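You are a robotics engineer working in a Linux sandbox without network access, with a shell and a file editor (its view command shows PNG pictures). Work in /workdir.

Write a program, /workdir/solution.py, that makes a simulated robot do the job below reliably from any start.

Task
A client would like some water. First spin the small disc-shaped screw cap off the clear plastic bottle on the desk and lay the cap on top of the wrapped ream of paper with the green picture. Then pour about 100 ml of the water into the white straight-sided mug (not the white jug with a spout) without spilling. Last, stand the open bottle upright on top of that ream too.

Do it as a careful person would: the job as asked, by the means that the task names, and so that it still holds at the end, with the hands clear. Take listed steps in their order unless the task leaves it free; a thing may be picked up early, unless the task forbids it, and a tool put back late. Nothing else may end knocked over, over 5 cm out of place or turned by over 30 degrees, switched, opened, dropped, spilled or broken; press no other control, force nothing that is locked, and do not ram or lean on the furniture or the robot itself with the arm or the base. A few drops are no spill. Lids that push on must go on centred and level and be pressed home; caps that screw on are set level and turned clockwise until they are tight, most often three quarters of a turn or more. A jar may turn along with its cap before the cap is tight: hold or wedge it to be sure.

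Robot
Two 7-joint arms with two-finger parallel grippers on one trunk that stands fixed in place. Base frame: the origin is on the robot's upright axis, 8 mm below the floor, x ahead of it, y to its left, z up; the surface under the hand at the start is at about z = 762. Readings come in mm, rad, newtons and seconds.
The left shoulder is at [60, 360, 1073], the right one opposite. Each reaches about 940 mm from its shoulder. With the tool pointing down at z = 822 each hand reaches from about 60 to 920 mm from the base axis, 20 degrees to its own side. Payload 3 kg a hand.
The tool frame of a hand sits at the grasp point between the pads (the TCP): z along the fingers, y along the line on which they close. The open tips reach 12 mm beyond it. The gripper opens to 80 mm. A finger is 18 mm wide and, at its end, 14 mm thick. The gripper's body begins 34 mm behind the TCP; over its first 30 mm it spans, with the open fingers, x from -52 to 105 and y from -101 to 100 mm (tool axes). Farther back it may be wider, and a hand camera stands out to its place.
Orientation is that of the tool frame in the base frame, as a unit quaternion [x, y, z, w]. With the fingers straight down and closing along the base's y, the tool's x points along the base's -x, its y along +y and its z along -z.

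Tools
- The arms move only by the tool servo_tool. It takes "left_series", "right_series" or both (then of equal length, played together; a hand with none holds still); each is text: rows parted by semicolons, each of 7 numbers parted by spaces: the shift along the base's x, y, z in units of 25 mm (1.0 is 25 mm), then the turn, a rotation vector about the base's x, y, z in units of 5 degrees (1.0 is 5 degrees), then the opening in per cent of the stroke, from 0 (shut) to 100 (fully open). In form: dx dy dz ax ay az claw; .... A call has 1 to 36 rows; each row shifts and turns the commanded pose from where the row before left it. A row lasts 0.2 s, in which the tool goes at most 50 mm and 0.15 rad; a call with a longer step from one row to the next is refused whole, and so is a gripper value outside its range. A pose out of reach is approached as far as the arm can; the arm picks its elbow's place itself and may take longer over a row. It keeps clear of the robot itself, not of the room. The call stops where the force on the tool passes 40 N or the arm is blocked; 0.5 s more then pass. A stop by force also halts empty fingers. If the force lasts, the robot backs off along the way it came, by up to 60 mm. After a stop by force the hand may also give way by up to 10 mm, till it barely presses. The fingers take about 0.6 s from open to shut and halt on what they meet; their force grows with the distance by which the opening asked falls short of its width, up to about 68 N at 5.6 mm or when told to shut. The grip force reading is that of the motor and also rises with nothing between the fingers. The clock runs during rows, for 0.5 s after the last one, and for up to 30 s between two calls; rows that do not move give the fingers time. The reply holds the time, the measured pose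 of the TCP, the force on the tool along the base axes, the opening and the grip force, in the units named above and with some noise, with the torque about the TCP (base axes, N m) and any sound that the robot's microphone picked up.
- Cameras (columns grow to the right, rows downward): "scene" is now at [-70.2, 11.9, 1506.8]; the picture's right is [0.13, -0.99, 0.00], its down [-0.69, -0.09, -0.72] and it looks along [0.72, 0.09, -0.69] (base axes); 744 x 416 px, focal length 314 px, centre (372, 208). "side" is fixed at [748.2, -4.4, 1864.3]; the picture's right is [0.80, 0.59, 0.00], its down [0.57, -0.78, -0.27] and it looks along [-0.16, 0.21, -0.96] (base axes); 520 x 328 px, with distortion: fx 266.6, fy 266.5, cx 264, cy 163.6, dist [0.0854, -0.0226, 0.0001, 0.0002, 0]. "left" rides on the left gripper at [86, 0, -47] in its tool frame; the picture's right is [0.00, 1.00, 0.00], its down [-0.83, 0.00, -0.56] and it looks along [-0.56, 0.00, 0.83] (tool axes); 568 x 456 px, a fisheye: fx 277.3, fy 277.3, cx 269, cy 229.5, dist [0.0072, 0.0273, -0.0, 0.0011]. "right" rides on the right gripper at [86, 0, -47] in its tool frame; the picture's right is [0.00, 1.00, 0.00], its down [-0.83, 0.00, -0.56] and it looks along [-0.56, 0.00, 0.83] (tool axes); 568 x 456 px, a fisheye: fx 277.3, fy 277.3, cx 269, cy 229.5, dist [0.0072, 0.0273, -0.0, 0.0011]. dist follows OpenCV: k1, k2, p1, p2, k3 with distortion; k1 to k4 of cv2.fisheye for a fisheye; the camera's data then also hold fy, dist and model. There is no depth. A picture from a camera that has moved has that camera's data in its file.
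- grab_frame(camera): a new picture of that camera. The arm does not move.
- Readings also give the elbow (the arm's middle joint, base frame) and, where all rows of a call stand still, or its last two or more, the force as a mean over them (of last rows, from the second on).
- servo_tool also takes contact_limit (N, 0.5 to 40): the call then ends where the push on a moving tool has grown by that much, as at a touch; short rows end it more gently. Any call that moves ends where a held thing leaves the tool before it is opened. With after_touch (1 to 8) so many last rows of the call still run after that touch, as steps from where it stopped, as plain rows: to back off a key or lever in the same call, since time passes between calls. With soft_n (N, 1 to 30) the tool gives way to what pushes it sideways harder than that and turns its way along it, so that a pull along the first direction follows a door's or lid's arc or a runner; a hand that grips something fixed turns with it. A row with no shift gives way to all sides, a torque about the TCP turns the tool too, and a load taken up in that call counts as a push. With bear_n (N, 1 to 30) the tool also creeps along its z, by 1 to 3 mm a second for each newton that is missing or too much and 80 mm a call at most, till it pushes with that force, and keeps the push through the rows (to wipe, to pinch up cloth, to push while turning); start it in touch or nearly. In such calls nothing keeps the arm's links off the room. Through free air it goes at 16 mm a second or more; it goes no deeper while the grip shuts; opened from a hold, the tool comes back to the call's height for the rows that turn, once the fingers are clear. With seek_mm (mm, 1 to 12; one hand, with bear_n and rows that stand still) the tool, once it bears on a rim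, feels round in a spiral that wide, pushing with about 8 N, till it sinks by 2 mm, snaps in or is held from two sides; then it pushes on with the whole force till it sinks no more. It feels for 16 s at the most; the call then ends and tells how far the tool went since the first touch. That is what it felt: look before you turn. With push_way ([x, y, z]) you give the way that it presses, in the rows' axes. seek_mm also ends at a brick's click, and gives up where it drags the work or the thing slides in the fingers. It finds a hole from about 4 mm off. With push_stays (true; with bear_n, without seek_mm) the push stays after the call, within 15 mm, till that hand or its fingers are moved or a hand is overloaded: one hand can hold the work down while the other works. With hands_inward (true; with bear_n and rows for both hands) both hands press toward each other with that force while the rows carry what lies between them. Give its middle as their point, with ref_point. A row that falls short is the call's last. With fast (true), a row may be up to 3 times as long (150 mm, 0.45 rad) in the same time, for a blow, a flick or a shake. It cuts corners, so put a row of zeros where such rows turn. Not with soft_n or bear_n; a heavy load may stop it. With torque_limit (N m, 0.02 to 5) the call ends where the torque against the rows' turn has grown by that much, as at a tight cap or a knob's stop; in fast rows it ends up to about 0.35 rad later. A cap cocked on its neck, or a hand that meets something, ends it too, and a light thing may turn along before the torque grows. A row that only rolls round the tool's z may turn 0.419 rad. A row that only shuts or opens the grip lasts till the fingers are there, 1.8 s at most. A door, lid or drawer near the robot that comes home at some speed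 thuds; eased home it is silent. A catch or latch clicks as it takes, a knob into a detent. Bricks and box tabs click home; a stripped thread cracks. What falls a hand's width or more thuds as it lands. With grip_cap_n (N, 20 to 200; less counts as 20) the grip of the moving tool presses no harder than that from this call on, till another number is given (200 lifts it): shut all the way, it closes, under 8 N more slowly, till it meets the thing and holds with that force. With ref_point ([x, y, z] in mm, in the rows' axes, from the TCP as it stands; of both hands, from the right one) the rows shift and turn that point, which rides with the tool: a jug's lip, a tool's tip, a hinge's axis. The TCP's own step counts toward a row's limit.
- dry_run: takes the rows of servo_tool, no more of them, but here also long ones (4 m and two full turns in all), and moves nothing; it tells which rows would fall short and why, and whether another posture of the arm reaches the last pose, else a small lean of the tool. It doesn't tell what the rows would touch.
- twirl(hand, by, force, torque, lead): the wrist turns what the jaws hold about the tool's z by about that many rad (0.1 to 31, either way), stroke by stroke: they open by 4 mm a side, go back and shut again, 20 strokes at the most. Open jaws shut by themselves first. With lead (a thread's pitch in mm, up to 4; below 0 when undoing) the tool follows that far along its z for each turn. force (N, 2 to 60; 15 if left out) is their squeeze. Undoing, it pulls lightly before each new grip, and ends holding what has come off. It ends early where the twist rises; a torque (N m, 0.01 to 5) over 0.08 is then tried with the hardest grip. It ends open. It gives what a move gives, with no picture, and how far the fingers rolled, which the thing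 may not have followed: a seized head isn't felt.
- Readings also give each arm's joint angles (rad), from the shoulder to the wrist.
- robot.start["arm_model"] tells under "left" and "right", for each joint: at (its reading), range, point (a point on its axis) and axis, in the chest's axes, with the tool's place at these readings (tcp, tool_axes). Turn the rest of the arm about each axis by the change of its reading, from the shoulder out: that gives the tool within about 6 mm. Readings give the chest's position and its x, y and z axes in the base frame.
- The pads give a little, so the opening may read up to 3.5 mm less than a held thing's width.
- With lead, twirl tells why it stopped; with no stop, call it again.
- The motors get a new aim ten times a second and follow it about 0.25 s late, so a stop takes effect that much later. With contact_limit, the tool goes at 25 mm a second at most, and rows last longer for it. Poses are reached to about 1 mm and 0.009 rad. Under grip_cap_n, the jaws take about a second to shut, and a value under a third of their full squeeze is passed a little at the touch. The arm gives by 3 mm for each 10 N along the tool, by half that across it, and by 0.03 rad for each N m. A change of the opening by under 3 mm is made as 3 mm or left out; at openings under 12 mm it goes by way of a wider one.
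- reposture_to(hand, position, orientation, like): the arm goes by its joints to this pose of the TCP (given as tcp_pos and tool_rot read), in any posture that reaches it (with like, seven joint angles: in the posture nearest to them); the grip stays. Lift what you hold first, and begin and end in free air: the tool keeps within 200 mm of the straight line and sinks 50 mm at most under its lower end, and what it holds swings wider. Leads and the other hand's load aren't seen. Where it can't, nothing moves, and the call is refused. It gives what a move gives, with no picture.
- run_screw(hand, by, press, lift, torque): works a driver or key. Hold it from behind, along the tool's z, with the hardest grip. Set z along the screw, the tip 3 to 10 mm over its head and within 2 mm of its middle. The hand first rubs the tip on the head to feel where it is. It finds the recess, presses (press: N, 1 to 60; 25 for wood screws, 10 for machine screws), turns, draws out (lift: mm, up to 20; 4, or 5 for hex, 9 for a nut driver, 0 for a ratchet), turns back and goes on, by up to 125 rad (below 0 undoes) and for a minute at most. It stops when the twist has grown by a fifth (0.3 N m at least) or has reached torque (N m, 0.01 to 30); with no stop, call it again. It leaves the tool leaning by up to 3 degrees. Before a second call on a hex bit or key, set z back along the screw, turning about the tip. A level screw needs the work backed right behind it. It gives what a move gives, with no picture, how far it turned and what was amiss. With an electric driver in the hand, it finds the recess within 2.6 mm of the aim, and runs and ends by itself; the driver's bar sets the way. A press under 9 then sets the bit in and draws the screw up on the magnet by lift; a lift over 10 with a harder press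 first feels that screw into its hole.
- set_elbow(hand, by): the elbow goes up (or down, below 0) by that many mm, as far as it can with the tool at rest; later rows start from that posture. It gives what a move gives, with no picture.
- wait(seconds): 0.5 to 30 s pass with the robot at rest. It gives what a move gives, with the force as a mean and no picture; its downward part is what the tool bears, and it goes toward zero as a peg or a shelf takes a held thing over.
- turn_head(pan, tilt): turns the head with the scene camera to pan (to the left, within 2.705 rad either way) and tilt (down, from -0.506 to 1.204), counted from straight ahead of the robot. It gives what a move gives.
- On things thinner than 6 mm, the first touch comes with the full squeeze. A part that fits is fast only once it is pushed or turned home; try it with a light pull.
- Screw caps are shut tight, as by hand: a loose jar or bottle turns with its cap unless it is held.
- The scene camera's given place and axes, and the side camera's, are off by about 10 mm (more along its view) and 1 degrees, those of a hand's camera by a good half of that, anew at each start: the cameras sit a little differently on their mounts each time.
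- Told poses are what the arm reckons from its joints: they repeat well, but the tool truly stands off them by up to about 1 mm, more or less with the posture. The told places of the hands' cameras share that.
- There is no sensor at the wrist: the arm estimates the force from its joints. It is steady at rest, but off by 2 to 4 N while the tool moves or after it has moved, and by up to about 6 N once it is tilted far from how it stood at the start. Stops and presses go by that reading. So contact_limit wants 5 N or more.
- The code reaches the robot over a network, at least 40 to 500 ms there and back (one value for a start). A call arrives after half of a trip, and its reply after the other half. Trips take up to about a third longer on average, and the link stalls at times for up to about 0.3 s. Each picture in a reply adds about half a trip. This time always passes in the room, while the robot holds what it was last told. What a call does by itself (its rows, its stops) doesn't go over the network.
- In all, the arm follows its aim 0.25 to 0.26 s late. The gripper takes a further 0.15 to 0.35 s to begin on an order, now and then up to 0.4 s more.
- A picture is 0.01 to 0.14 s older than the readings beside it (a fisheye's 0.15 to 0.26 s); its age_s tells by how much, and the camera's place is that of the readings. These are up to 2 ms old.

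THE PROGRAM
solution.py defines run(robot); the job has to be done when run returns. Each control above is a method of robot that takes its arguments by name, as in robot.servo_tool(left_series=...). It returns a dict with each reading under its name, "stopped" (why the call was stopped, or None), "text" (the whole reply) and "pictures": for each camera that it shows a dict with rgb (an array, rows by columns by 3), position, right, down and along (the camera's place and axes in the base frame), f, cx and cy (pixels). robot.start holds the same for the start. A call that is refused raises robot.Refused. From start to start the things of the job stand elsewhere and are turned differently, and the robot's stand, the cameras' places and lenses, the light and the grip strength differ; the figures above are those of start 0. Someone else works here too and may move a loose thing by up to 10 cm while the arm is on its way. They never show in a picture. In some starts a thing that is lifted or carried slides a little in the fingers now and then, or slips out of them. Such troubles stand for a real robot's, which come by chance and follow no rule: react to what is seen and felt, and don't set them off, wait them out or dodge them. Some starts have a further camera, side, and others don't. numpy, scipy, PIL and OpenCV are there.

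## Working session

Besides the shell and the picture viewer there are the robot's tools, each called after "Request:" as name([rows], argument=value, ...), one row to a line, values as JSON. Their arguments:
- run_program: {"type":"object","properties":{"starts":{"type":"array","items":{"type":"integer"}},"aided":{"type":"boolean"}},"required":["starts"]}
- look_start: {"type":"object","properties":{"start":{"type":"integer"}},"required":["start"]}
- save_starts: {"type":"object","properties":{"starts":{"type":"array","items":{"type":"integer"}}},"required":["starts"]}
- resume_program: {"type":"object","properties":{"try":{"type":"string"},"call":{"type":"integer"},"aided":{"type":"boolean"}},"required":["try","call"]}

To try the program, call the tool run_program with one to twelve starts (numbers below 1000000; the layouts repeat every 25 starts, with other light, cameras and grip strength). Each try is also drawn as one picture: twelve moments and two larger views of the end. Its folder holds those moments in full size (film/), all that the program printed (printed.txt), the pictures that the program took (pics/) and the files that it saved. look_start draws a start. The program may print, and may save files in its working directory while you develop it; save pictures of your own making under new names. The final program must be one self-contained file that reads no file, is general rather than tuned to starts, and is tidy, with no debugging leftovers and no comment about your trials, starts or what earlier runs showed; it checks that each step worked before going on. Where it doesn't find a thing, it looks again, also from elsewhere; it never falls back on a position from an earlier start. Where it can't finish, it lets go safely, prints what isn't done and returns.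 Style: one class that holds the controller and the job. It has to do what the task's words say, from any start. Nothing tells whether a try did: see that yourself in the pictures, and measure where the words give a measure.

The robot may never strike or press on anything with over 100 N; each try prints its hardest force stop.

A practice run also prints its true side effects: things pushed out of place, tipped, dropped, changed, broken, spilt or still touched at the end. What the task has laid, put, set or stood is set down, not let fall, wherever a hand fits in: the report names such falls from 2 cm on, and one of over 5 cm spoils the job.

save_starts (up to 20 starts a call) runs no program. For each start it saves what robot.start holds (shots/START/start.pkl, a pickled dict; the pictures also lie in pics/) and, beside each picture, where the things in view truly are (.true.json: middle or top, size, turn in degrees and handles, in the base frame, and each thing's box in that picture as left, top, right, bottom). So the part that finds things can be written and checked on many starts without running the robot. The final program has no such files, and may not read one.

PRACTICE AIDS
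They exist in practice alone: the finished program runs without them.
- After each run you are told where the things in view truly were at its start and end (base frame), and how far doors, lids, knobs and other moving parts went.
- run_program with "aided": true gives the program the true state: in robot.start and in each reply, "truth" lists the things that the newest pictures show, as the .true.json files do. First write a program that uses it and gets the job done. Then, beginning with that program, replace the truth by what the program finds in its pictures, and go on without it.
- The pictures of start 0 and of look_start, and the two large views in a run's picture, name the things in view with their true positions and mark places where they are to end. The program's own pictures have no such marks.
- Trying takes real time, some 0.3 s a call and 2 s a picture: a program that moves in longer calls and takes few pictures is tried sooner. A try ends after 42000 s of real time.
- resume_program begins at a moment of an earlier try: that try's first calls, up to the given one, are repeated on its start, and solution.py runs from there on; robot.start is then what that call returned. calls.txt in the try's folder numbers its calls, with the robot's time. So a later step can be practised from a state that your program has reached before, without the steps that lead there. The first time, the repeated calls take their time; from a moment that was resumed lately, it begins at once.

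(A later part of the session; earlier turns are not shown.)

Create /workdir/main.py:
```python
"""Open the water bottle, pour about 100 ml into the mug, and leave cap and bottle on the ream.

One arm, the worker, looks, unscrews, pours and places. The other one, the helper, holds the
bottle while the worker deals with the cap. The water is dosed by the rise of the level in the mug.

Lengths are in mm and angles in degrees, except for rotation vectors. A pose is a pair of a
position and a matrix of axes. The place of the bottle or the mug is the middle of its foot.
"""
import itertools

import cv2
import numpy as np
from scipy.optimize import least_squares
from scipy.spatial.transform import Rotation

UP = np.array([0.0, 0.0, 1.0])

WANTED_ML = 100
REAM_HALF = np.array([150.0, 106.0])
REAM_HEIGHT = 52
MUG_HEIGHT = 95
MUG_BORE_RADIUS = 34.7
CAP_HEIGHT = 12
SPOUT_RADIUS = 12.5

# Heights above the foot of the bottle.
HELPER_GRASP = 60
POUR_GRASP = 118
LABEL_TOP = 147
FLANGE = 185
SPOUT = 198
CARRY_GRASP = 198
CAP_TOP = 201
TWIST_GRASP = 202


def heading(azimuth):
    return np.array([np.cos(np.radians(azimuth)), np.sin(np.radians(azimuth)), 0.0])


def rotation(vector):
    return Rotation.from_rotvec(vector).as_matrix()


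def turn_between(start, end):
    return Rotation.from_matrix(end @ start.T).as_rotvec()


def tool_axes(azimuth, pitch):
    """Fingers along the azimuth, camera on top, then pitched down."""
    ahead, cos, sin = heading(azimuth), np.cos(np.radians(pitch)), np.sin(np.radians(pitch))
    x, z = ahead * sin + UP * cos, ahead * cos - UP * sin
    return np.column_stack([x, np.cross(z, x), z])


def ramp(value, zero, one):
    return np.clip((value - zero) / (one - zero), 0, 1)


def circle(radius, height, count, start=0, end=360):
    """A level circle or arc as an outline: short strokes, each given by its two ends."""
    angle = np.radians(start + (np.arange(count) + 0.5) / count * (end - start))[:, None] + [0, 0.01]
    return np.stack([radius * np.cos(angle), radius * np.sin(angle), np.full_like(angle, height)], -1)


def level_grid(height, step, near=None):
    """Places at one height: all that the arms can reach, or those round a given place."""
    (x, y), (dx, dy) = ((740, 0), (440, 750)) if near is None else (near[:2], (320, 320))
    xs, ys = np.meshgrid(x + np.arange(-dx, dx, step), y + np.arange(-dy, dy, step), indexing="ij")
    return np.stack([xs, ys, np.full(xs.shape, float(height))], -1)


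def project(view, points):
    x, y, z = np.moveaxis((points - view["eye"]) @ view["axes"], -1, 0)
    off_axis = np.hypot(x, y) + 1e-9
    angle = np.arctan2(off_axis, z)
    if view.get("model") == "fisheye":
        radius = angle * np.polyval([*view["dist"][::-1], 1], angle ** 2)
    else:
        radius = np.tan(np.minimum(angle, 1.4))
    scale = view["f"] * radius / off_axis
    return np.stack([view["cx"] + scale * x, view["cy"] + scale * y], -1)


def sample(image, pixels):
    """Interpolated values of an image at an array of pixels; zero outside the image."""
    count = pixels.size // 2
    table = np.resize(pixels.astype(np.float32), (count // 1024 + 1, 1024, 2))
    values = cv2.remap(image, table, None, cv2.INTER_LINEAR).reshape(table.size // 2, -1)
    return values[:count].reshape(pixels.shape[:-1] + image.shape[2:])


def colour_share(views, colour, points):
    """The share of the points (last but one axis) that show a colour, where the views see them."""
    total, seen = 0, 0.1 * len(views)
    for view in views:
        pixels = project(view, points)
        total = total + sample(view[colour], pixels).mean(-1)
        seen = seen + sample(view["seen"], pixels).mean(-1)
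    return total / seen


def edge_share(views, outline, blur):
    """How much of an outline runs along edges in the views, from 0 to 1."""
    total, seen = 0, 0.1 * len(views)
    for view in views:
        if blur not in view["edges"]:
            smooth = cv2.GaussianBlur(np.log(view["rgb"].astype(np.float32) + 25), (0, 0), blur)
            dv, du = np.gradient(smooth * np.hypot(blur, 1), axis=(0, 1))
            products = [(du * du).sum(2), (du * dv).sum(2), (dv * dv).sum(2)]
            view["edges"][blur] = np.dstack(products + [view["seen"]]).astype(np.float32)
        start, end = np.moveaxis(project(view, outline), -2, 0)
        u, v = np.moveaxis(end - start, -1, 0)
        uu, uv, vv, visible = np.moveaxis(sample(view["edges"][blur], start), -1, 0)
        along = np.clip((uu * u * u + 2 * uv * u * v + vv * v * v) / (u * u + v * v + 1e-12), 0, uu + vv)
        strength = np.maximum(np.sqrt(uu + vv - along) - 2 * np.sqrt(along), 0)
        total = total + (visible * strength / (strength + 0.06)).mean(-1)
        seen = seen + visible.mean(-1)
    return total / seen


def fit_edges(views, outline_at, guess, span, blur=2.0):
    """Search round a guess, coarse to fine, for the parameters whose outline fits the views best."""
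    random = np.random.default_rng(0)
    best, span = np.array([guess], float), np.array(span, float)
    for level, sharpness in enumerate(np.geomspace(blur, 0.8, 5)):
        count = 750 if level else 3000
        steps = random.uniform(-1, 1, (count, len(span))) * span
        tries = np.vstack([best, random.choice(best, count) + steps])
        scores = edge_share(views, outline_at(tries), sharpness)
        best = tries[np.argsort(-scores)[:24 >> level]]
        span = span * (0.45 if level else 0.25)
    return best[0], scores.max()


def fit_place(views, outline, guess, span, least):
    """Where an upright thing with this outline is, or None if it fits nowhere round the guess."""
    place, score = fit_edges(views, lambda places: places[:, None, None] + outline, guess, span)
    return place if score >= least else None


MUG_RIM = np.vstack([circle(39.6, MUG_HEIGHT, 48), circle(35.8, MUG_HEIGHT, 32)])
LOOSE_CAP = circle(15.6, CAP_HEIGHT, 40)
FITTED_CAP = circle(15.6, CAP_TOP, 48)
LABEL_EDGE = circle(27.7, LABEL_TOP, 40)
FLANGE_EDGES = np.vstack([circle(15.9, FLANGE - 0.5, 16, 83, 277), circle(12.3, FLANGE + 1, 10, 105, 255),
                          circle(12.3, FLANGE - 0.5, 8, -70, 70), circle(15.9, FLANGE + 1, 8, -80, 80)])
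# A hand that points along x squeezes the bottle along y; the flange is as that hand's camera sees it.
SQUEEZE = np.array([1, 0.89, 1])
HELD_OPEN_BOTTLE = np.vstack([FLANGE_EDGES, LABEL_EDGE]) * SQUEEZE


class WaterJob:
    """Drives the robot and does the job. A step that fails raises RuntimeError."""

    def __init__(self, robot):
        self.robot = robot
        self.readings = dict(robot.start)
        self.aim = {hand: self.pose(hand) for hand in ("left", "right")}
        self.opening = {"left": 100, "right": 100}
        self.assign_arms("left")
        self.camera_error = np.zeros(6)     # shift and turn of the worker's camera on its mount
        self.white = None                   # the colour of white paper in that camera
        self.desk = 762.0                   # nominal until it is measured
        self.bottle = self.mug = None       # their places on the desk
        self.ream = None                    # the middle of its top, and its axes
        self.cap_on_ream = None             # the place of the laid cap, in the ream's axes
        self.holder = None                  # the hand that bears the bottle
        self.hold = None                    # the bottle's foot and axis in that hand's tool frame
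        self.holds_cap = False
        self.to_do = ["unscrew the cap", "lay the cap on the ream", "pour 100 ml into the mug",
                      "stand the bottle on the ream"]

    # Arms

    def assign_arms(self, worker):
        self.worker, self.helper, self.side = ("left", "right", 1) if worker == "left" else ("right", "left", -1)

    def sided(self, x, y, z):
        """A vector whose y counts toward the worker's side."""
        return np.array([x, y * self.side, z], float)

    def from_shoulder(self, hand, place):
        """Level distance and azimuth of a place, or of an array of places, from a shoulder."""
        x, y = place[..., 0] - 60, place[..., 1] - (360 if hand == "left" else -360)
        return np.hypot(x, y), np.degrees(np.arctan2(y, x))

    def from_above(self, place, most_lean):
        """Axes for the worker's hand over a place; it leans outward to reach far places."""
        distance, azimuth = self.from_shoulder(self.worker, place)
        return tool_axes(azimuth + 180, 90 + np.clip((distance - 765) / 3, 0, most_lean))

    def note(self, reply):
        self.readings.update(reply)
        return reply

    def pose(self, hand):
        return (np.array(self.readings[hand + "_tcp_pos"], float),
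                Rotation.from_quat(self.readings[hand + "_tool_rot"]).as_matrix())

    def series(self, hand, poses):
        rows = [[*(end - start) / 25, *np.degrees(turn_between(start_axes, end_axes)) / 5, self.opening[hand]]
                for (start, start_axes), (end, end_axes) in zip([self.aim[hand], *poses], poses)]
        return {hand + "_series": ";".join(" ".join(f"{value:.4f}" for value in row) for row in rows)}

    def reaches(self, hand, poses):
        return "would fall short" not in self.robot.dry_run(**self.series(hand, poses))["text"]

    def follow(self, hand, poses, **options):
        """Go through the poses, one a row. Returns why the hand was stopped, or None."""
        for first in range(0, len(poses), 36):
            part = poses[first:first + 36]
            stopped = self.note(self.robot.servo_tool(**self.series(hand, part), **options))["stopped"]
            self.aim[hand] = self.pose(hand) if stopped else part[-1]
            if stopped:
                return stopped
        return None

    def move(self, hand, *stations, step=45.0, turn=0.14, **options):
        """Ease from station to station and come to rest; raises if the hand doesn't arrive."""
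        poses = []
        for (start, start_axes), (end, end_axes) in zip([self.aim[hand], *stations], stations):
            angle = turn_between(start_axes, end_axes)
            rows = 1.5 * max(np.linalg.norm(end - start) / step, np.linalg.norm(angle) / turn, 1)
            time = np.linspace(0, 1, int(np.ceil(rows)) + 1)[1:]
            poses += [(start + part * (end - start), rotation(part * angle) @ start_axes)
                      for part in time * time * (3 - 2 * time)]
        stopped = self.follow(hand, poses + poses[-1:] * 2, **options)
        (position, axes), (goal, goal_axes) = self.pose(hand), stations[-1]
        if stopped or np.linalg.norm(goal - position) > 10 or np.linalg.norm(turn_between(axes, goal_axes)) > 0.08:
            self.aim[hand] = position, axes
            raise RuntimeError(f"the {hand} hand did not arrive: {stopped or 'out of reach'}")

    def shift(self, hand, offset, **options):
        position, axes = self.aim[hand]
        self.move(hand, (position + offset, axes), **options)

    def lower_to_touch(self, hand, pose):
        """Set a held thing down where it should touch at the given pose; raises if nothing bears it."""
        position, axes = pose
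        self.move(hand, (position + 9 * UP, axes), step=20, turn=0.08)
        for _ in range(3):
            above = self.aim[hand][0][2] - position[2]
            descent = [(position + height * UP, axes) for height in np.arange(above - 1, -12, -1)]
            if not self.follow(hand, descent, contact_limit=6):
                raise RuntimeError("nothing was felt under the hand")
            if self.aim[hand][0][2] - position[2] < 5:
                return

    def grips(self, hand, width):
        return abs(self.readings[hand + "_grip_width"] - width) < 7

    def grip(self, hand, width, force):
        """Shut the fingers with a limited force; raises if they don't meet something of that width."""
        self.opening[hand] = 0
        self.follow(hand, [self.aim[hand]] * 5, grip_cap_n=force)
        if not self.grips(hand, width):
            raise RuntimeError(f"the {hand} hand has no proper grip")

    def release(self, hand, opening=100):
        self.opening[hand] = opening
        self.follow(hand, [self.aim[hand]] * 2)

    # Pictures

    def picture(self, camera):
        return self.note(self.robot.grab_frame(camera=camera))["pictures"][camera]

    @staticmethod
    def paper_white(pictures):
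        pixels = np.vstack([cv2.blur(picture["rgb"], (3, 3))[:400].reshape(-1, 3) for picture in pictures])
        pixels = pixels[pixels.max(1) < 248]
        return np.median(pixels[pixels.min(1) >= np.percentile(pixels.min(1), 97)], axis=0)

    def view(self, picture, hand_hidden=True):
        """A picture with its corrected camera pose, a mask of what it sees and maps of its colours."""
        axes = np.column_stack([picture["right"], picture["down"], picture["along"]])
        logs = np.log(cv2.GaussianBlur(picture["rgb"], (0, 0), 0.8) / self.white + 0.04)
        light, red, blue = logs[..., 1], logs[..., 0] - logs[..., 1], logs[..., 2] - logs[..., 1]
        seen = np.ones(light.shape)
        if picture.get("model") == "fisheye" and hand_hidden:
            seen = cv2.circle(0 * seen, (int(picture["cx"]), int(picture["cy"])), 318, 1, -1)
            seen[405:] = seen[290:, 30:190] = seen[290:, 355:530] = 0
            if self.opening[self.worker] == 0:
                seen[280 if self.grips(self.worker, 31) else 225:, 150:395] = 0
        grey = ramp(np.hypot(red, 0.6 * blue), 0.25, 0.12)
        maps = {"seen": 1, "grey": grey, "white": grey * ramp(light, -0.7, -0.3),
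                "violet": ramp(blue, 0.12, 0.35) * ramp(abs(red - 0.05), 0.3, 0.18),
                "green": ramp(red, -0.02, -0.1) * ramp(blue, -0.15, -0.35) * ramp(light, -1.3, -0.9)}
        return {**picture, **{name: (share * seen).astype(np.float32) for name, share in maps.items()},
                "eye": picture["position"] + axes @ self.camera_error[:3],
                "axes": axes @ rotation(self.camera_error[3:]), "edges": {}}

    def look(self, *stations, **options):
        """The view of the worker's camera, after going through the stations if there are any."""
        if stations:
            self.move(self.worker, *stations, **options)
        return self.view(self.picture(self.worker))

    def seek(self, name, find, near, pose, **options):
        """Look for a thing round its last place, from a pose and, failing that, from elsewhere."""
        position, axes = pose
        views = []
        for offset in ((0, 0, 0), (-20, -70, 60), (-90, -20, 90), (0, -140, 90)):
            views.append(self.look((position + self.sided(*offset), axes), **options))
            found = find(views[-2:], near)
            if found is not None:
                return found
        raise RuntimeError(f"the {name} was not found")

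    def features(self, view):
        """Features of a view as if seen from straight above: their places, rays and descriptors."""
        grid = level_grid(self.desk + 15, 1.25)
        pixels = project(view, grid).astype(np.float32)
        plan = cv2.remap(cv2.cvtColor(view["rgb"], cv2.COLOR_RGB2GRAY), pixels, None, cv2.INTER_CUBIC,
                         borderMode=cv2.BORDER_REPLICATE)
        seen = cv2.erode(cv2.remap(view["seen"], pixels, None, cv2.INTER_NEAREST), np.ones((9, 9)))
        sift = cv2.SIFT_create(1500, contrastThreshold=0.02, enable_precise_upscale=True)
        upright = {point.pt: cv2.KeyPoint(*point.pt, point.size, 0, point.response, point.octave)
                   for point in sift.detect(plan, seen.astype(np.uint8)) if point.size < 25}
        if len(upright) < 2:
            raise RuntimeError("the hand camera shows nothing")
        points, descriptors = sift.compute(plan, list(upright.values()))
        places = grid[0, 0] + 1.25 * np.array([[point.pt[1], point.pt[0], 0] for point in points])
        rays = (places - view["eye"]) @ view["axes"]
        return places, rays / np.linalg.norm(rays, axis=1, keepdims=True), descriptors

    def calibrate(self, pictures):
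        """Find how the camera sits on the hand, and the desk's height, from features in several pictures."""
        self.white, self.camera_error = self.paper_white(pictures), np.zeros(6)
        views = [self.view(picture) for picture in pictures]
        places, rays, descriptors = zip(*map(self.features, views))
        matches = []
        for i, j in itertools.combinations(range(len(views)), 2):
            near = np.linalg.norm(places[i][:, None] - places[j], axis=2) < 90
            for pair in cv2.BFMatcher().knnMatch(descriptors[i], descriptors[j], 2, near.astype(np.uint8)):
                if len(pair) == 2 and pair[0].distance < min(250, 0.7 * pair[1].distance):
                    matches.append((i, j, rays[i][pair[0].queryIdx], rays[j][pair[0].trainIdx]))
        if len(matches) < 60:
            raise RuntimeError("the pictures of the desk have too little in common")
        first, second, first_rays, second_rays = map(np.array, zip(*matches))
        told_eyes, told_axes = (np.array([view[key] for view in views]) for key in ("eye", "axes"))
        # The unknowns, in units of their spread: the mount's error, then the arm's error in each view.
        spread = np.array([[6, 6, 12] + [0.012] * 3] + [[0.6] * 3 + [0.0015] * 3] * len(views))

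        def cross_rays(unknowns):
            errors = unknowns.reshape(-1, 6) * spread
            errors = errors[0] + errors[1:]
            eyes = told_eyes + np.einsum("nij,nj->ni", told_axes, errors[:, :3])
            axes = told_axes @ rotation(errors[:, 3:])
            a = np.einsum("nij,nj->ni", axes[first], first_rays)
            b = np.einsum("nij,nj->ni", axes[second], second_rays)
            base, normal = eyes[second] - eyes[first], np.cross(a, b)
            sine = np.linalg.norm(normal, axis=1)
            depth = (np.cross(base, b) * normal).sum(1) / sine ** 2
            miss_px = (base * normal).sum(1) / sine / np.maximum(depth, 200) * views[0]["f"]
            return eyes[first, 2] + depth * a[:, 2], miss_px

        def cost(unknowns, scale):
            miss = cross_rays(unknowns)[1] / scale
            return np.r_[np.sign(miss) * np.sqrt(np.log1p(miss ** 2)), unknowns]

        unknowns = np.zeros(spread.size)
        for scale in (4, 1.2, 0.5):
            unknowns = least_squares(cost, unknowns, args=(scale,), max_nfev=30).x
        self.camera_error = unknowns[:6] * spread[0]
        heights, misses = cross_rays(unknowns)
        desks = self.desk + np.arange(-25, 25, 0.25)
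        above = heights[abs(misses) < 1, None] - desks
        votes = sum(np.sqrt(np.exp(-((above - level) / 3.5) ** 2).sum(0)) for level in (0, REAM_HEIGHT))
        self.desk = desks[votes.argmax()]

    # Finding things

    def find_ream(self, views, near=None):
        """A white rectangle of the ream's size with green on it."""
        grid = level_grid(self.desk + REAM_HEIGHT, 4, near)
        green, white, seen = (colour_share(views, name, grid[:, :, None]) for name in ("green", "white", "seen"))
        wrapper = 2 * np.minimum(1, white + cv2.dilate(green, np.ones((3, 3)))) - seen
        offsets = np.dstack(np.mgrid[-220:221:4, -220:221:4])
        allowed = 1 if near is None else np.linalg.norm((grid - near)[..., :2], axis=2) < 140
        best, best_score = None, 0.7 if near is None else 0.35
        for turn in np.radians(np.arange(0, 180, 3)):
            axes = rotation(turn * UP)
            outside = (abs(offsets @ axes[:2, :2]) - REAM_HALF).max(2)
            top = ramp(outside, 2, -2)
            shape = cv2.filter2D(wrapper, -1, (2 * top - (outside < 30)) / top.sum(), borderType=cv2.BORDER_CONSTANT)
            printed = cv2.filter2D(green, -1, top / top.sum(), borderType=cv2.BORDER_CONSTANT)
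            score = shape * ramp(printed, -0.01, 0.03) * allowed
            if score.max() > best_score:
                best, best_score = (grid.reshape(-1, 3)[score.argmax()], axes), score.max()
        return best

    def find_bottle(self, views, near=None):
        """A violet label at the right height over the desk, with the cap over it."""
        places = level_grid(self.desk, 5, near).reshape(-1, 1, 3)
        label, beside = np.vstack([circle(29, 140, 12), circle(29, 125, 12)]), circle(55, 135, 16)
        score = colour_share(views, "violet", places + label[:, 0]) - colour_share(views, "violet", places + beside[:, 0])
        if score.max() < 0.12:
            return None
        return fit_place(views, np.vstack([FITTED_CAP, LABEL_EDGE]), places[score.argmax(), 0], (14, 14, 0), 0.25)

    def find_mug(self, views, near=None):
        """A round rim of the mug's size and height about a colourless opening; the jug's doesn't fit it."""
        places = level_grid(self.desk, 3, near).reshape(-1, 1, 3)
        places = places[colour_share(views, "grey", places + circle(22, MUG_HEIGHT, 4)[:, 0]) > 0.25]
        if not len(places):
            return None
        score = edge_share(views, places[:, None] + circle(39, MUG_HEIGHT, 32), 1.5)
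        return fit_place(views, MUG_RIM, places[score.argmax(), 0], (6, 6, 4), 0.35)

    def find_loose_cap(self, views, near):
        """The cap on the ream, or else on the desk."""
        middle, axes = self.ream
        places = level_grid(self.desk, 2, near).reshape(-1, 1, 3)
        on_ream = (abs((places[:, 0] - middle) @ axes)[:, :2] < REAM_HALF).all(1)
        places[on_ream] += REAM_HEIGHT * UP
        places = places[colour_share(views, "grey", places + circle(10, CAP_HEIGHT, 6)[:, 0]) > 0.6]
        if not len(places):
            return None
        score = edge_share(views, places[:, None] + LOOSE_CAP, 1.5)
        return fit_place(views, LOOSE_CAP, places[score.argmax(), 0], (3, 3, 0), 0.25)

    def measure_hold(self, picture):
        """Update how the open bottle sits in the worker's hand: it can slide and swivel between the pads."""
        def outline_at(holds):
            axes = rotation(holds[:, 3:] * [0, 1, 0]) @ tool_axes(0, 0).T
            in_tool = holds[:, None, None, :3] + np.einsum("hij,nej->hnei", axes, HELD_OPEN_BOTTLE - FLANGE * UP)
            return position + in_tool @ hand_axes.T

        (position, hand_axes), (foot, axis) = self.pose(self.worker), self.hold
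        guess = [*(foot + FLANGE * axis) * [1, 0, 1], np.arctan2(-axis[2], axis[0])]
        views = [self.view(picture, hand_hidden=False)]
        for span, blur in (((10, 3, 8, 0.15), 3.5), ((25, 3, 20, 0.4), 6)):
            hold, score = fit_edges(views, outline_at, guess, span, blur)
            if score > 0.28:
                axis = rotation([0, hold[3], 0])[:, 0]
                self.hold = hold[:3] - FLANGE * axis, axis
                return
        raise RuntimeError("the bottle is not seen in the hand")

    def measure_mug_content(self, view):
        """The volume up to the level in the mug, from the line where the dark liquid meets the far wall."""
        outward = circle(1, 0, 120)[:, 0]
        outward = outward[outward @ (self.mug - view["eye"]) > 0]
        levels = np.arange(6, MUG_HEIGHT - 8, 0.1)
        wall = self.mug + levels[:, None, None] * UP + MUG_BORE_RADIUS * outward
        light = cv2.GaussianBlur(view["rgb"].astype(np.float32).mean(2), (0, 0), 0.7)
        over, under = (sample(light, project(view, wall + side * outward)) for side in (0.8, -0.8))
        step = (over - under).mean(1)
        if step.max() < 10:
            raise RuntimeError("the level in the mug is not seen")
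        return np.pi * MUG_BORE_RADIUS ** 2 * levels[step.argmax()] / 1000

    # The steps of the job

    def choose_worker(self):
        """Move both hands out of the head's view; the left arm works unless the ream is beyond its reach."""
        for hand, y in (("right", -330), ("left", 330)):
            self.move(hand, (np.array([430.0, y, 1150]), self.aim[hand][1]))
        for pan in (-0.1, -0.6, 0.5):
            self.note(self.robot.turn_head(pan=pan, tilt=0.7))
            picture = self.picture("scene")
            self.white = self.paper_white([picture])
            ream = self.find_ream([self.view(picture)])
            if ream is not None:
                self.assign_arms("left" if self.from_shoulder("left", ream[0])[0] < 990 else "right")
                return

    def survey(self):
        """Look over the desk from several sides till the ream, the bottle and the mug are found."""
        pictures = []
        for x, y, z, azimuth, pitch in ((480, 300, 1120, 180, 110), (670, 260, 1100, 170, 62),
                                        (660, 120, 1100, -120, 60), (650, 280, 1120, 115, 80),
                                        (620, 330, 1170, 180, 85), (620, 0, 1170, 180, 85)):
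            self.move(self.worker, (self.sided(x, y, z), tool_axes(azimuth * self.side, pitch)))
            pictures.append(self.picture(self.worker))
            if len(pictures) >= 4:
                self.calibrate(pictures)
                views = [self.view(picture) for picture in pictures[-4:]]
                self.ream, self.bottle, self.mug = self.find_ream(views), self.find_bottle(views), self.find_mug(views)
                if all(thing is not None for thing in (self.ream, self.bottle, self.mug)):
                    return
        raise RuntimeError("the ream, the bottle and the mug were not all found")

    @property
    def station(self):
        """The place in free air, between the arms, where they pass the bottle."""
        return np.array([540, 0, self.desk + 130])

    def take_over(self, hand, foot):
        position, axes = self.aim[hand]
        self.holder, self.hold = hand, ((foot - position) @ axes, UP @ axes)

    def fetch_bottle(self):
        """Lift the bottle by its cap and bring it to the station."""
        waiting = self.station + self.sided(0, -200, HELPER_GRASP)
        if np.linalg.norm(self.aim[self.helper][0] - waiting) > 10:
            self.move(self.helper, (self.sided(480, -300, 1120), tool_axes(90 * self.side, 90)),
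                      (waiting, tool_axes(90 * self.side, 0)))
        for height, back, step in ((100, 40, 45), (40, 0, 30)):
            over = self.bottle + (CARRY_GRASP + height) * UP
            over -= back * heading(self.from_shoulder(self.worker, over)[1])
            self.bottle = self.seek("bottle", self.find_bottle, self.bottle,
                                    (over, self.from_above(self.bottle, 35)), step=step)
        grasp, axes = self.bottle + CARRY_GRASP * UP, self.from_above(self.bottle, 35)
        view = self.look((grasp + 35 * UP, axes), (grasp, axes), step=15)
        if fit_place([view], LABEL_EDGE, self.bottle, (5, 5, 3), 0.25) is None:
            self.shift(self.worker, 50 * UP)
            raise RuntimeError("the bottle is not between the fingers")
        try:
            self.grip(self.worker, 31, 40)
            self.take_over(self.worker, self.bottle)
            _, carry_azimuth = self.from_shoulder(self.worker, self.bottle)
            self.move(self.worker, (grasp + 130 * UP, axes),
                      (self.station + CARRY_GRASP * UP, rotation(-np.radians(carry_azimuth) * UP) @ axes), step=30)
        finally:
            if not self.grips(self.worker, 31):
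                self.holder = None
                self.release(self.worker)
                self.shift(self.worker, 50 * UP)

    def pass_to_helper(self):
        hanging = fit_place([self.look()], LABEL_EDGE, self.station, (12, 3, 12), 0.2)
        swing = 0 if hanging is None else 1.5 * (hanging - self.station) * [1, 0, 0]
        grasp, axes = self.station + swing + self.sided(0, -3, HELPER_GRASP), tool_axes(90 * self.side, 0)
        self.release(self.helper)
        self.move(self.helper, (grasp - 65 * axes[:, 2], axes))
        self.move(self.helper, (grasp, axes), step=12)
        self.grip(self.helper, 57, 30)
        self.take_over(self.helper, self.station + swing)
        self.release(self.worker)

    def held_foot(self):
        position, axes = self.aim[self.holder]
        return position + axes @ self.hold[0]

    def unscrew_cap(self):
        foot, down = self.held_foot(), tool_axes(180, 90)
        self.release(self.worker)
        self.move(self.worker, (foot + 245 * UP, self.aim[self.worker][1]), step=20)
        views = [self.look((foot + 245 * UP + 20 * heading(azimuth), tool_axes(azimuth, 90)))
                 for azimuth in (90 * self.side, 180)]
        squeezed_label = LABEL_EDGE * SQUEEZE @ rotation(np.pi / 2 * UP)
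        foot = fit_place(views, np.vstack([FITTED_CAP, squeezed_label]), foot, (12, 14, 14), 0.25)
        if foot is None:
            raise RuntimeError("the cap is not seen on the bottle")
        self.take_over(self.helper, foot)
        self.move(self.worker, (foot + (TWIST_GRASP + 25) * UP, down), (foot + TWIST_GRASP * UP, down), step=15)
        self.grip(self.worker, 31, 40)
        wrist = self.readings[self.worker + "_joint angles"][6]
        reply = self.note(self.robot.twirl(hand=self.worker, by=-14, force=30, torque=1.5, lead=-3))
        self.aim[self.worker] = self.pose(self.worker)
        self.holds_cap = "come off" in (reply["stopped"] or "") and self.grips(self.worker, 31)
        try:
            if not self.holds_cap:
                self.release(self.worker)
            self.shift(self.worker, 40 * UP, step=10)
        finally:
            self.unwind_wrist(wrist)
        if not self.holds_cap:
            raise RuntimeError("the cap has not come off")
        self.to_do.remove("unscrew the cap")

    def unwind_wrist(self, reading):
        """Roll the worker's hand back till its last joint has this reading."""
        model = self.robot.start["arm_model"][self.worker]
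        sense = np.sign(np.dot(model["axis"][6], model["tool_axes"][2]))
        roll = sense * (reading - self.readings[self.worker + "_joint angles"][6])
        position, axes = self.aim[self.worker]
        self.move(self.worker, *[(position, axes @ rotation(part * roll * UP)) for part in (0.5, 1)])

    def park_helper(self):
        self.move(self.helper, (self.sided(450, -330, self.desk + 190), tool_axes(65 * self.side, 0)), step=30)

    def update_ream(self, ream):
        """Take a new sighting of the ream, its axes turned the same way round as before."""
        middle, axes = ream
        flipped = axes[:, 0] @ self.ream[1][:, 0] < 0
        self.ream = middle, axes * [-1, -1, 1] if flipped else axes

    def confirm_ream(self, view):
        """Raise if a closer look shows that the ream is no longer where it was seen."""
        middle, ream = self.ream[0], self.find_ream([view], self.ream[0])
        if ream is not None and np.linalg.norm(ream[0] - middle) > 25:
            self.update_ream(ream)
            raise RuntimeError("the ream has moved")

    def spots_on_ream(self, hand):
        """Places for the cap and the bottle: apart, well inside the edges and within easy reach."""
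        middle, axes = self.ream
        spots = np.array([[u, v, 0] for u in range(-100, 101, 10) for v in range(-55, 56, 11)], float)
        caps = spots if self.cap_on_ream is None else self.cap_on_ream[None]

        def cost(local, easy_reach, margin):
            distance = self.from_shoulder(hand, middle + local @ axes.T)[0]
            to_edge = (REAM_HALF - abs(local[:, :2])).min(1)
            return np.maximum(0, distance - easy_reach) + 2 * np.maximum(0, margin - to_edge) + 0.02 * distance

        crowded = np.linalg.norm(caps[:, None] - spots, axis=2) < 80
        total = (cost(caps, 760, 55)[:, None] + cost(spots, 790, 85) + 0.05 * np.linalg.norm(spots, axis=1)
                 + 1e4 * crowded)
        cap, bottle = np.unravel_index(total.argmin(), total.shape)
        return middle + axes @ caps[cap], middle + axes @ spots[bottle]

    def pick_up_cap(self, overview):
        self.release(self.worker)
        cap = self.seek("cap", self.find_loose_cap, (self.ream[0] + self.station) / 2, overview)
        axes = self.from_above(cap, 20)
        cap = self.seek("cap", self.find_loose_cap, cap, (cap + 110 * UP, axes))
        self.opening[self.worker] = 70
        self.move(self.worker, (cap + 60 * UP, axes))
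        self.move(self.worker, (cap + 17 * UP, axes), step=4, contact_limit=8)
        self.grip(self.worker, 31, 40)
        self.holds_cap = True
        self.shift(self.worker, 110 * UP, step=20)

    def lay_cap(self):
        self.park_helper()
        self.rise(self.worker, self.desk + 170)
        spot = self.spots_on_ream(self.worker)[0]
        overview = (spot + 260 * UP - 20 * heading(self.from_shoulder(self.worker, spot)[1]),
                    self.from_above(spot, 20))
        self.update_ream(self.seek("ream", self.find_ream, self.ream[0], overview))
        self.holds_cap = self.grips(self.worker, 31)
        if not self.holds_cap:
            self.pick_up_cap(overview)
        spot = self.spots_on_ream(self.worker)[0]
        axes = self.from_above(spot, 20)
        self.confirm_ream(self.look((spot + 100 * UP, axes)))
        cap_below_tool = -axes[2, 2] * (TWIST_GRASP + CAP_HEIGHT - CAP_TOP) + 16 * abs(axes[2, 0])
        self.lower_to_touch(self.worker, (spot + cap_below_tool * UP, axes))
        self.release(self.worker, 70)
        self.holds_cap = False
        self.opening[self.worker] = 100
        view = self.look((spot + 70 * UP, axes))
        self.confirm_ream(view)
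        cap = fit_place([view], LOOSE_CAP, spot, (15, 15, 0), 0.12)
        if cap is None:
            raise RuntimeError("the cap is not seen where it was laid")
        self.cap_on_ream = (cap - self.ream[0]) @ self.ream[1]
        self.to_do.remove("lay the cap on the ream")

    def rise(self, hand, height):
        if self.aim[hand][0][2] < height:
            self.shift(hand, (height - self.aim[hand][0][2]) * UP, step=30)

    def take_from_helper(self):
        """Take the open bottle from the side, so high that the camera looks over its neck."""
        axes = tool_axes(-90 * self.side, 0)
        if np.linalg.norm(turn_between(self.aim[self.worker][1], axes)) > 0.2:
            self.park_helper()
            self.rise(self.worker, self.desk + 270)
            self.move(self.worker, (self.sided(560, 200, 1080), tool_axes(-100 * self.side, 90)))
        self.release(self.worker)
        self.move(self.worker, (self.station + self.sided(0, 120, 125), axes))
        self.move(self.helper, (self.station + self.sided(0, -3, HELPER_GRASP), tool_axes(90 * self.side, 0)), step=30)
        views = [self.look(), self.look((self.station + self.sided(0, 62, 150), axes))]
        outline = HELD_OPEN_BOTTLE @ rotation(self.side * np.pi / 2 * UP)
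        foot = fit_place(views, outline, self.held_foot(), (8, 16, 20), 0.25)
        if foot is None:
            raise RuntimeError("the open bottle is not seen in the helper's hand")
        grasp = foot + POUR_GRASP * UP - 3 * axes[:, 2]
        self.move(self.worker, (grasp - 55 * axes[:, 2], axes), (grasp, axes), step=12)
        # The squeezes of both hands add up on the thin plastic, so they are light while both hold it.
        self.grip(self.helper, 57, 20)
        self.grip(self.worker, 57, 20)
        self.take_over(self.worker, foot)
        self.release(self.helper)
        self.grip(self.worker, 57, 40)

    def withdraw_helper(self):
        self.move(self.helper, (self.station + self.sided(0, -85, HELPER_GRASP), self.aim[self.helper][1]), step=20)
        self.park_helper()

    def bottle_pose(self, azimuth, tilt, place, height=0, out=0):
        """The holder's pose that tilts the bottle toward the azimuth and puts one point of it at a place.

        That point lies at a height above the bottle's foot, and out from its axis toward the azimuth.
        """
        foot, axis = self.hold
        axes = tool_axes(azimuth, tilt + np.degrees(np.arctan2(-axis[2], axis[0])))
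        return place - axes @ (foot + height * axis + out * np.cross(axis, [0, 1, 0])), axes

    def over_mug(self, azimuth, tilt, height, back=10, aside=0):
        """The pose with the bottle's lip at a height over the rim, and back or aside from the rim's middle."""
        lip = (self.mug + (MUG_HEIGHT + height) * UP - back * heading(azimuth)
               + aside * heading(azimuth - 90 * self.side))
        return self.bottle_pose(azimuth, tilt, lip, SPOUT, SPOUT_RADIUS)

    def pouring_pose(self, azimuth, tilt):
        """The lip as low as the bottle's shoulder allows, so that the stream doesn't splash."""
        return self.over_mug(azimuth, tilt, 11.5 + 0.5 * (90 - tilt))

    def choose_azimuth(self, place, inward_angles, poses_at):
        """The first azimuth, turned inward from the line of the holder's arm, at which it reaches the poses."""
        outward = self.from_shoulder(self.holder, place)[1]
        for angle in inward_angles:
            azimuth = outward - angle if self.holder == "left" else outward + angle
            if self.reaches(self.holder, poses_at(azimuth)):
                return azimuth
        raise RuntimeError("the place is out of reach")

    def inspect_mug(self, azimuth):
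        """Look past the bottle's neck into the mug; update the mug's place and the hold, and return the content."""
        self.move(self.worker, self.over_mug(azimuth, 66, 60, aside=35), step=20, turn=0.08)
        picture = self.picture(self.worker)
        self.measure_hold(picture)
        view = self.view(picture)
        mug = fit_place([view], MUG_RIM, self.mug, (12, 12, 6), 0.3)
        if mug is None:
            raise RuntimeError("the mug is not under the bottle")
        self.mug = mug
        return self.measure_mug_content(view)

    def pour_dash(self, azimuth, peak):
        """Tip the bottle briskly to the peak tilt and back: a slow trickle would spray."""
        self.move(self.worker, self.pouring_pose(azimuth, 77), step=18, turn=0.06)
        tilts = [82, 86, (86 + peak) / 2, peak, peak, peak, *np.linspace(peak, 80, 4), 77, 75, 75]
        stopped = self.follow(self.worker, [self.pouring_pose(azimuth, tilt) for tilt in tilts])
        if stopped:
            self.move(self.worker, self.pouring_pose(azimuth, 66))

    def pour(self, contents, peaks):
        """Pour dash by dash. The lists keep the mug's content before each dash and that dash's peak tilt."""
        self.rise(self.worker, self.desk + 230)
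        azimuth = self.choose_azimuth(self.mug, (65, 80, 50, 95), lambda azimuth: [
            self.over_mug(azimuth, 50, 160, 80), self.pouring_pose(azimuth, 77), self.pouring_pose(azimuth, 106)])
        self.mug = self.seek("mug", self.find_mug, self.mug, self.over_mug(azimuth, 50, 160, 80, 35),
                             step=30, turn=0.08)
        while True:
            content = self.inspect_mug(azimuth)
            missing = WANTED_ML - (content - contents[0] if contents else 0)
            if missing < 8 or len(peaks) == 6:
                break
            # A dash repeated at the same tilt gives about 58% as much; each degree more adds about 6.3 ml.
            peak = peaks[-1] + (missing - 0.58 * (content - contents[-1])) / 6.3 if peaks else 95
            contents.append(content)
            peaks.append(np.clip(peak, 87, 103))
            self.pour_dash(azimuth, peaks[-1])
        print(f"Poured about {WANTED_ML - missing:.0f} ml.")
        if abs(missing) < 20:
            self.to_do.remove("pour 100 ml into the mug")

    def put_bottle_down(self, azimuth, spot):
        hand = self.holder
        self.lower_to_touch(hand, self.bottle_pose(azimuth, 0, spot))
        self.release(hand)
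        self.holder = None
        self.shift(hand, -80 * self.aim[hand][1][:, 2], step=15)

    def standing_azimuth(self, spot):
        return self.choose_azimuth(spot, (55, 45, 35, 65, 25), lambda azimuth: [
            self.bottle_pose(azimuth, 0, spot + offset) for offset in (80 * UP, -10 * UP, -80 * heading(azimuth))])

    def stand_bottle(self):
        self.rise(self.worker, self.desk + 260)
        azimuth = self.standing_azimuth(self.spots_on_ream(self.worker)[1])
        overview = self.ream[0] + 250 * UP - 150 * heading(azimuth) + 140 * heading(azimuth - 90 * self.side)
        self.update_ream(self.seek("ream", self.find_ream, self.ream[0], (overview, tool_axes(azimuth, 40)),
                                   step=30, turn=0.08))
        spot = self.spots_on_ream(self.worker)[1]
        azimuth = self.standing_azimuth(spot)
        self.move(self.worker, self.bottle_pose(azimuth, 30, spot + 70 * UP - 130 * heading(azimuth)),
                  step=30, turn=0.08)
        picture = self.picture(self.worker)
        self.confirm_ream(self.view(picture))
        self.measure_hold(picture)
        self.move(self.worker, self.bottle_pose(azimuth, 0, spot + 40 * UP), step=25, turn=0.08)
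        self.put_bottle_down(azimuth, spot)
        standing = fit_place([self.look()], LABEL_EDGE, spot, (20, 20, 6), 0.2)
        if standing is not None:
            self.to_do.remove("stand the bottle on the ream")
        self.shift(self.worker, 80 * UP - 40 * heading(azimuth))

    # The whole job

    def attempt(self, step, *arguments):
        """Do a step, up to three times while the bottle stays in the same hand. Returns whether it worked."""
        holder = self.holder
        for _ in range(3):
            try:
                step(*arguments)
                return True
            except (RuntimeError, self.robot.Refused) as trouble:
                print(f"Trouble in {step.__name__.replace('_', ' ')}: {trouble}.")
            if self.holder and self.readings[self.holder + "_grip_width"] < 20:
                self.holder = None
            if self.holder != holder:
                break
        return False

    def let_go(self):
        """Put down what the hands still hold: the cap on the ream, the bottle there or where it stood."""
        if self.holds_cap:
            spot = self.spots_on_ream(self.worker)[0]
            self.move(self.worker, (spot + 120 * UP, self.from_above(spot, 20)))
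            self.follow(self.worker, [(spot + height * UP, self.aim[self.worker][1]) for height in range(118, -45, -2)],
                        contact_limit=6)
            self.release(self.worker, 70)
            self.holds_cap = False
        if self.holder == self.helper:
            self.rise(self.worker, 1150)
            self.move(self.worker, (self.sided(430, 330, 1150), self.aim[self.worker][1]))
        if self.holder:
            by_cap = abs(self.hold[1][2]) > 0.7
            spot = self.bottle if by_cap else self.spots_on_ream(self.holder)[1]
            azimuth = self.from_shoulder(self.holder, spot)[1] + 180 if by_cap else self.standing_azimuth(spot)
            self.move(self.holder, self.bottle_pose(azimuth, 0, spot + 120 * UP), step=25, turn=0.08)
            self.put_bottle_down(azimuth, spot)

    def run(self):
        steps = (self.choose_worker, self.survey, self.fetch_bottle, self.pass_to_helper, self.unscrew_cap)
        if all(self.attempt(step) for step in steps):
            self.attempt(self.lay_cap)
            if not self.holds_cap and self.attempt(self.take_from_helper) and self.attempt(self.withdraw_helper):
                self.attempt(self.pour, [], [])
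                if self.holder:
                    self.attempt(self.stand_bottle)
        self.attempt(self.let_go)
        print("Not done: " + "; ".join(self.to_do) + "." if self.to_do else "The job is done.")


def run(robot):
    WaterJob(robot).run()
```

```text
New file created successfully at /workdir/main.py
```

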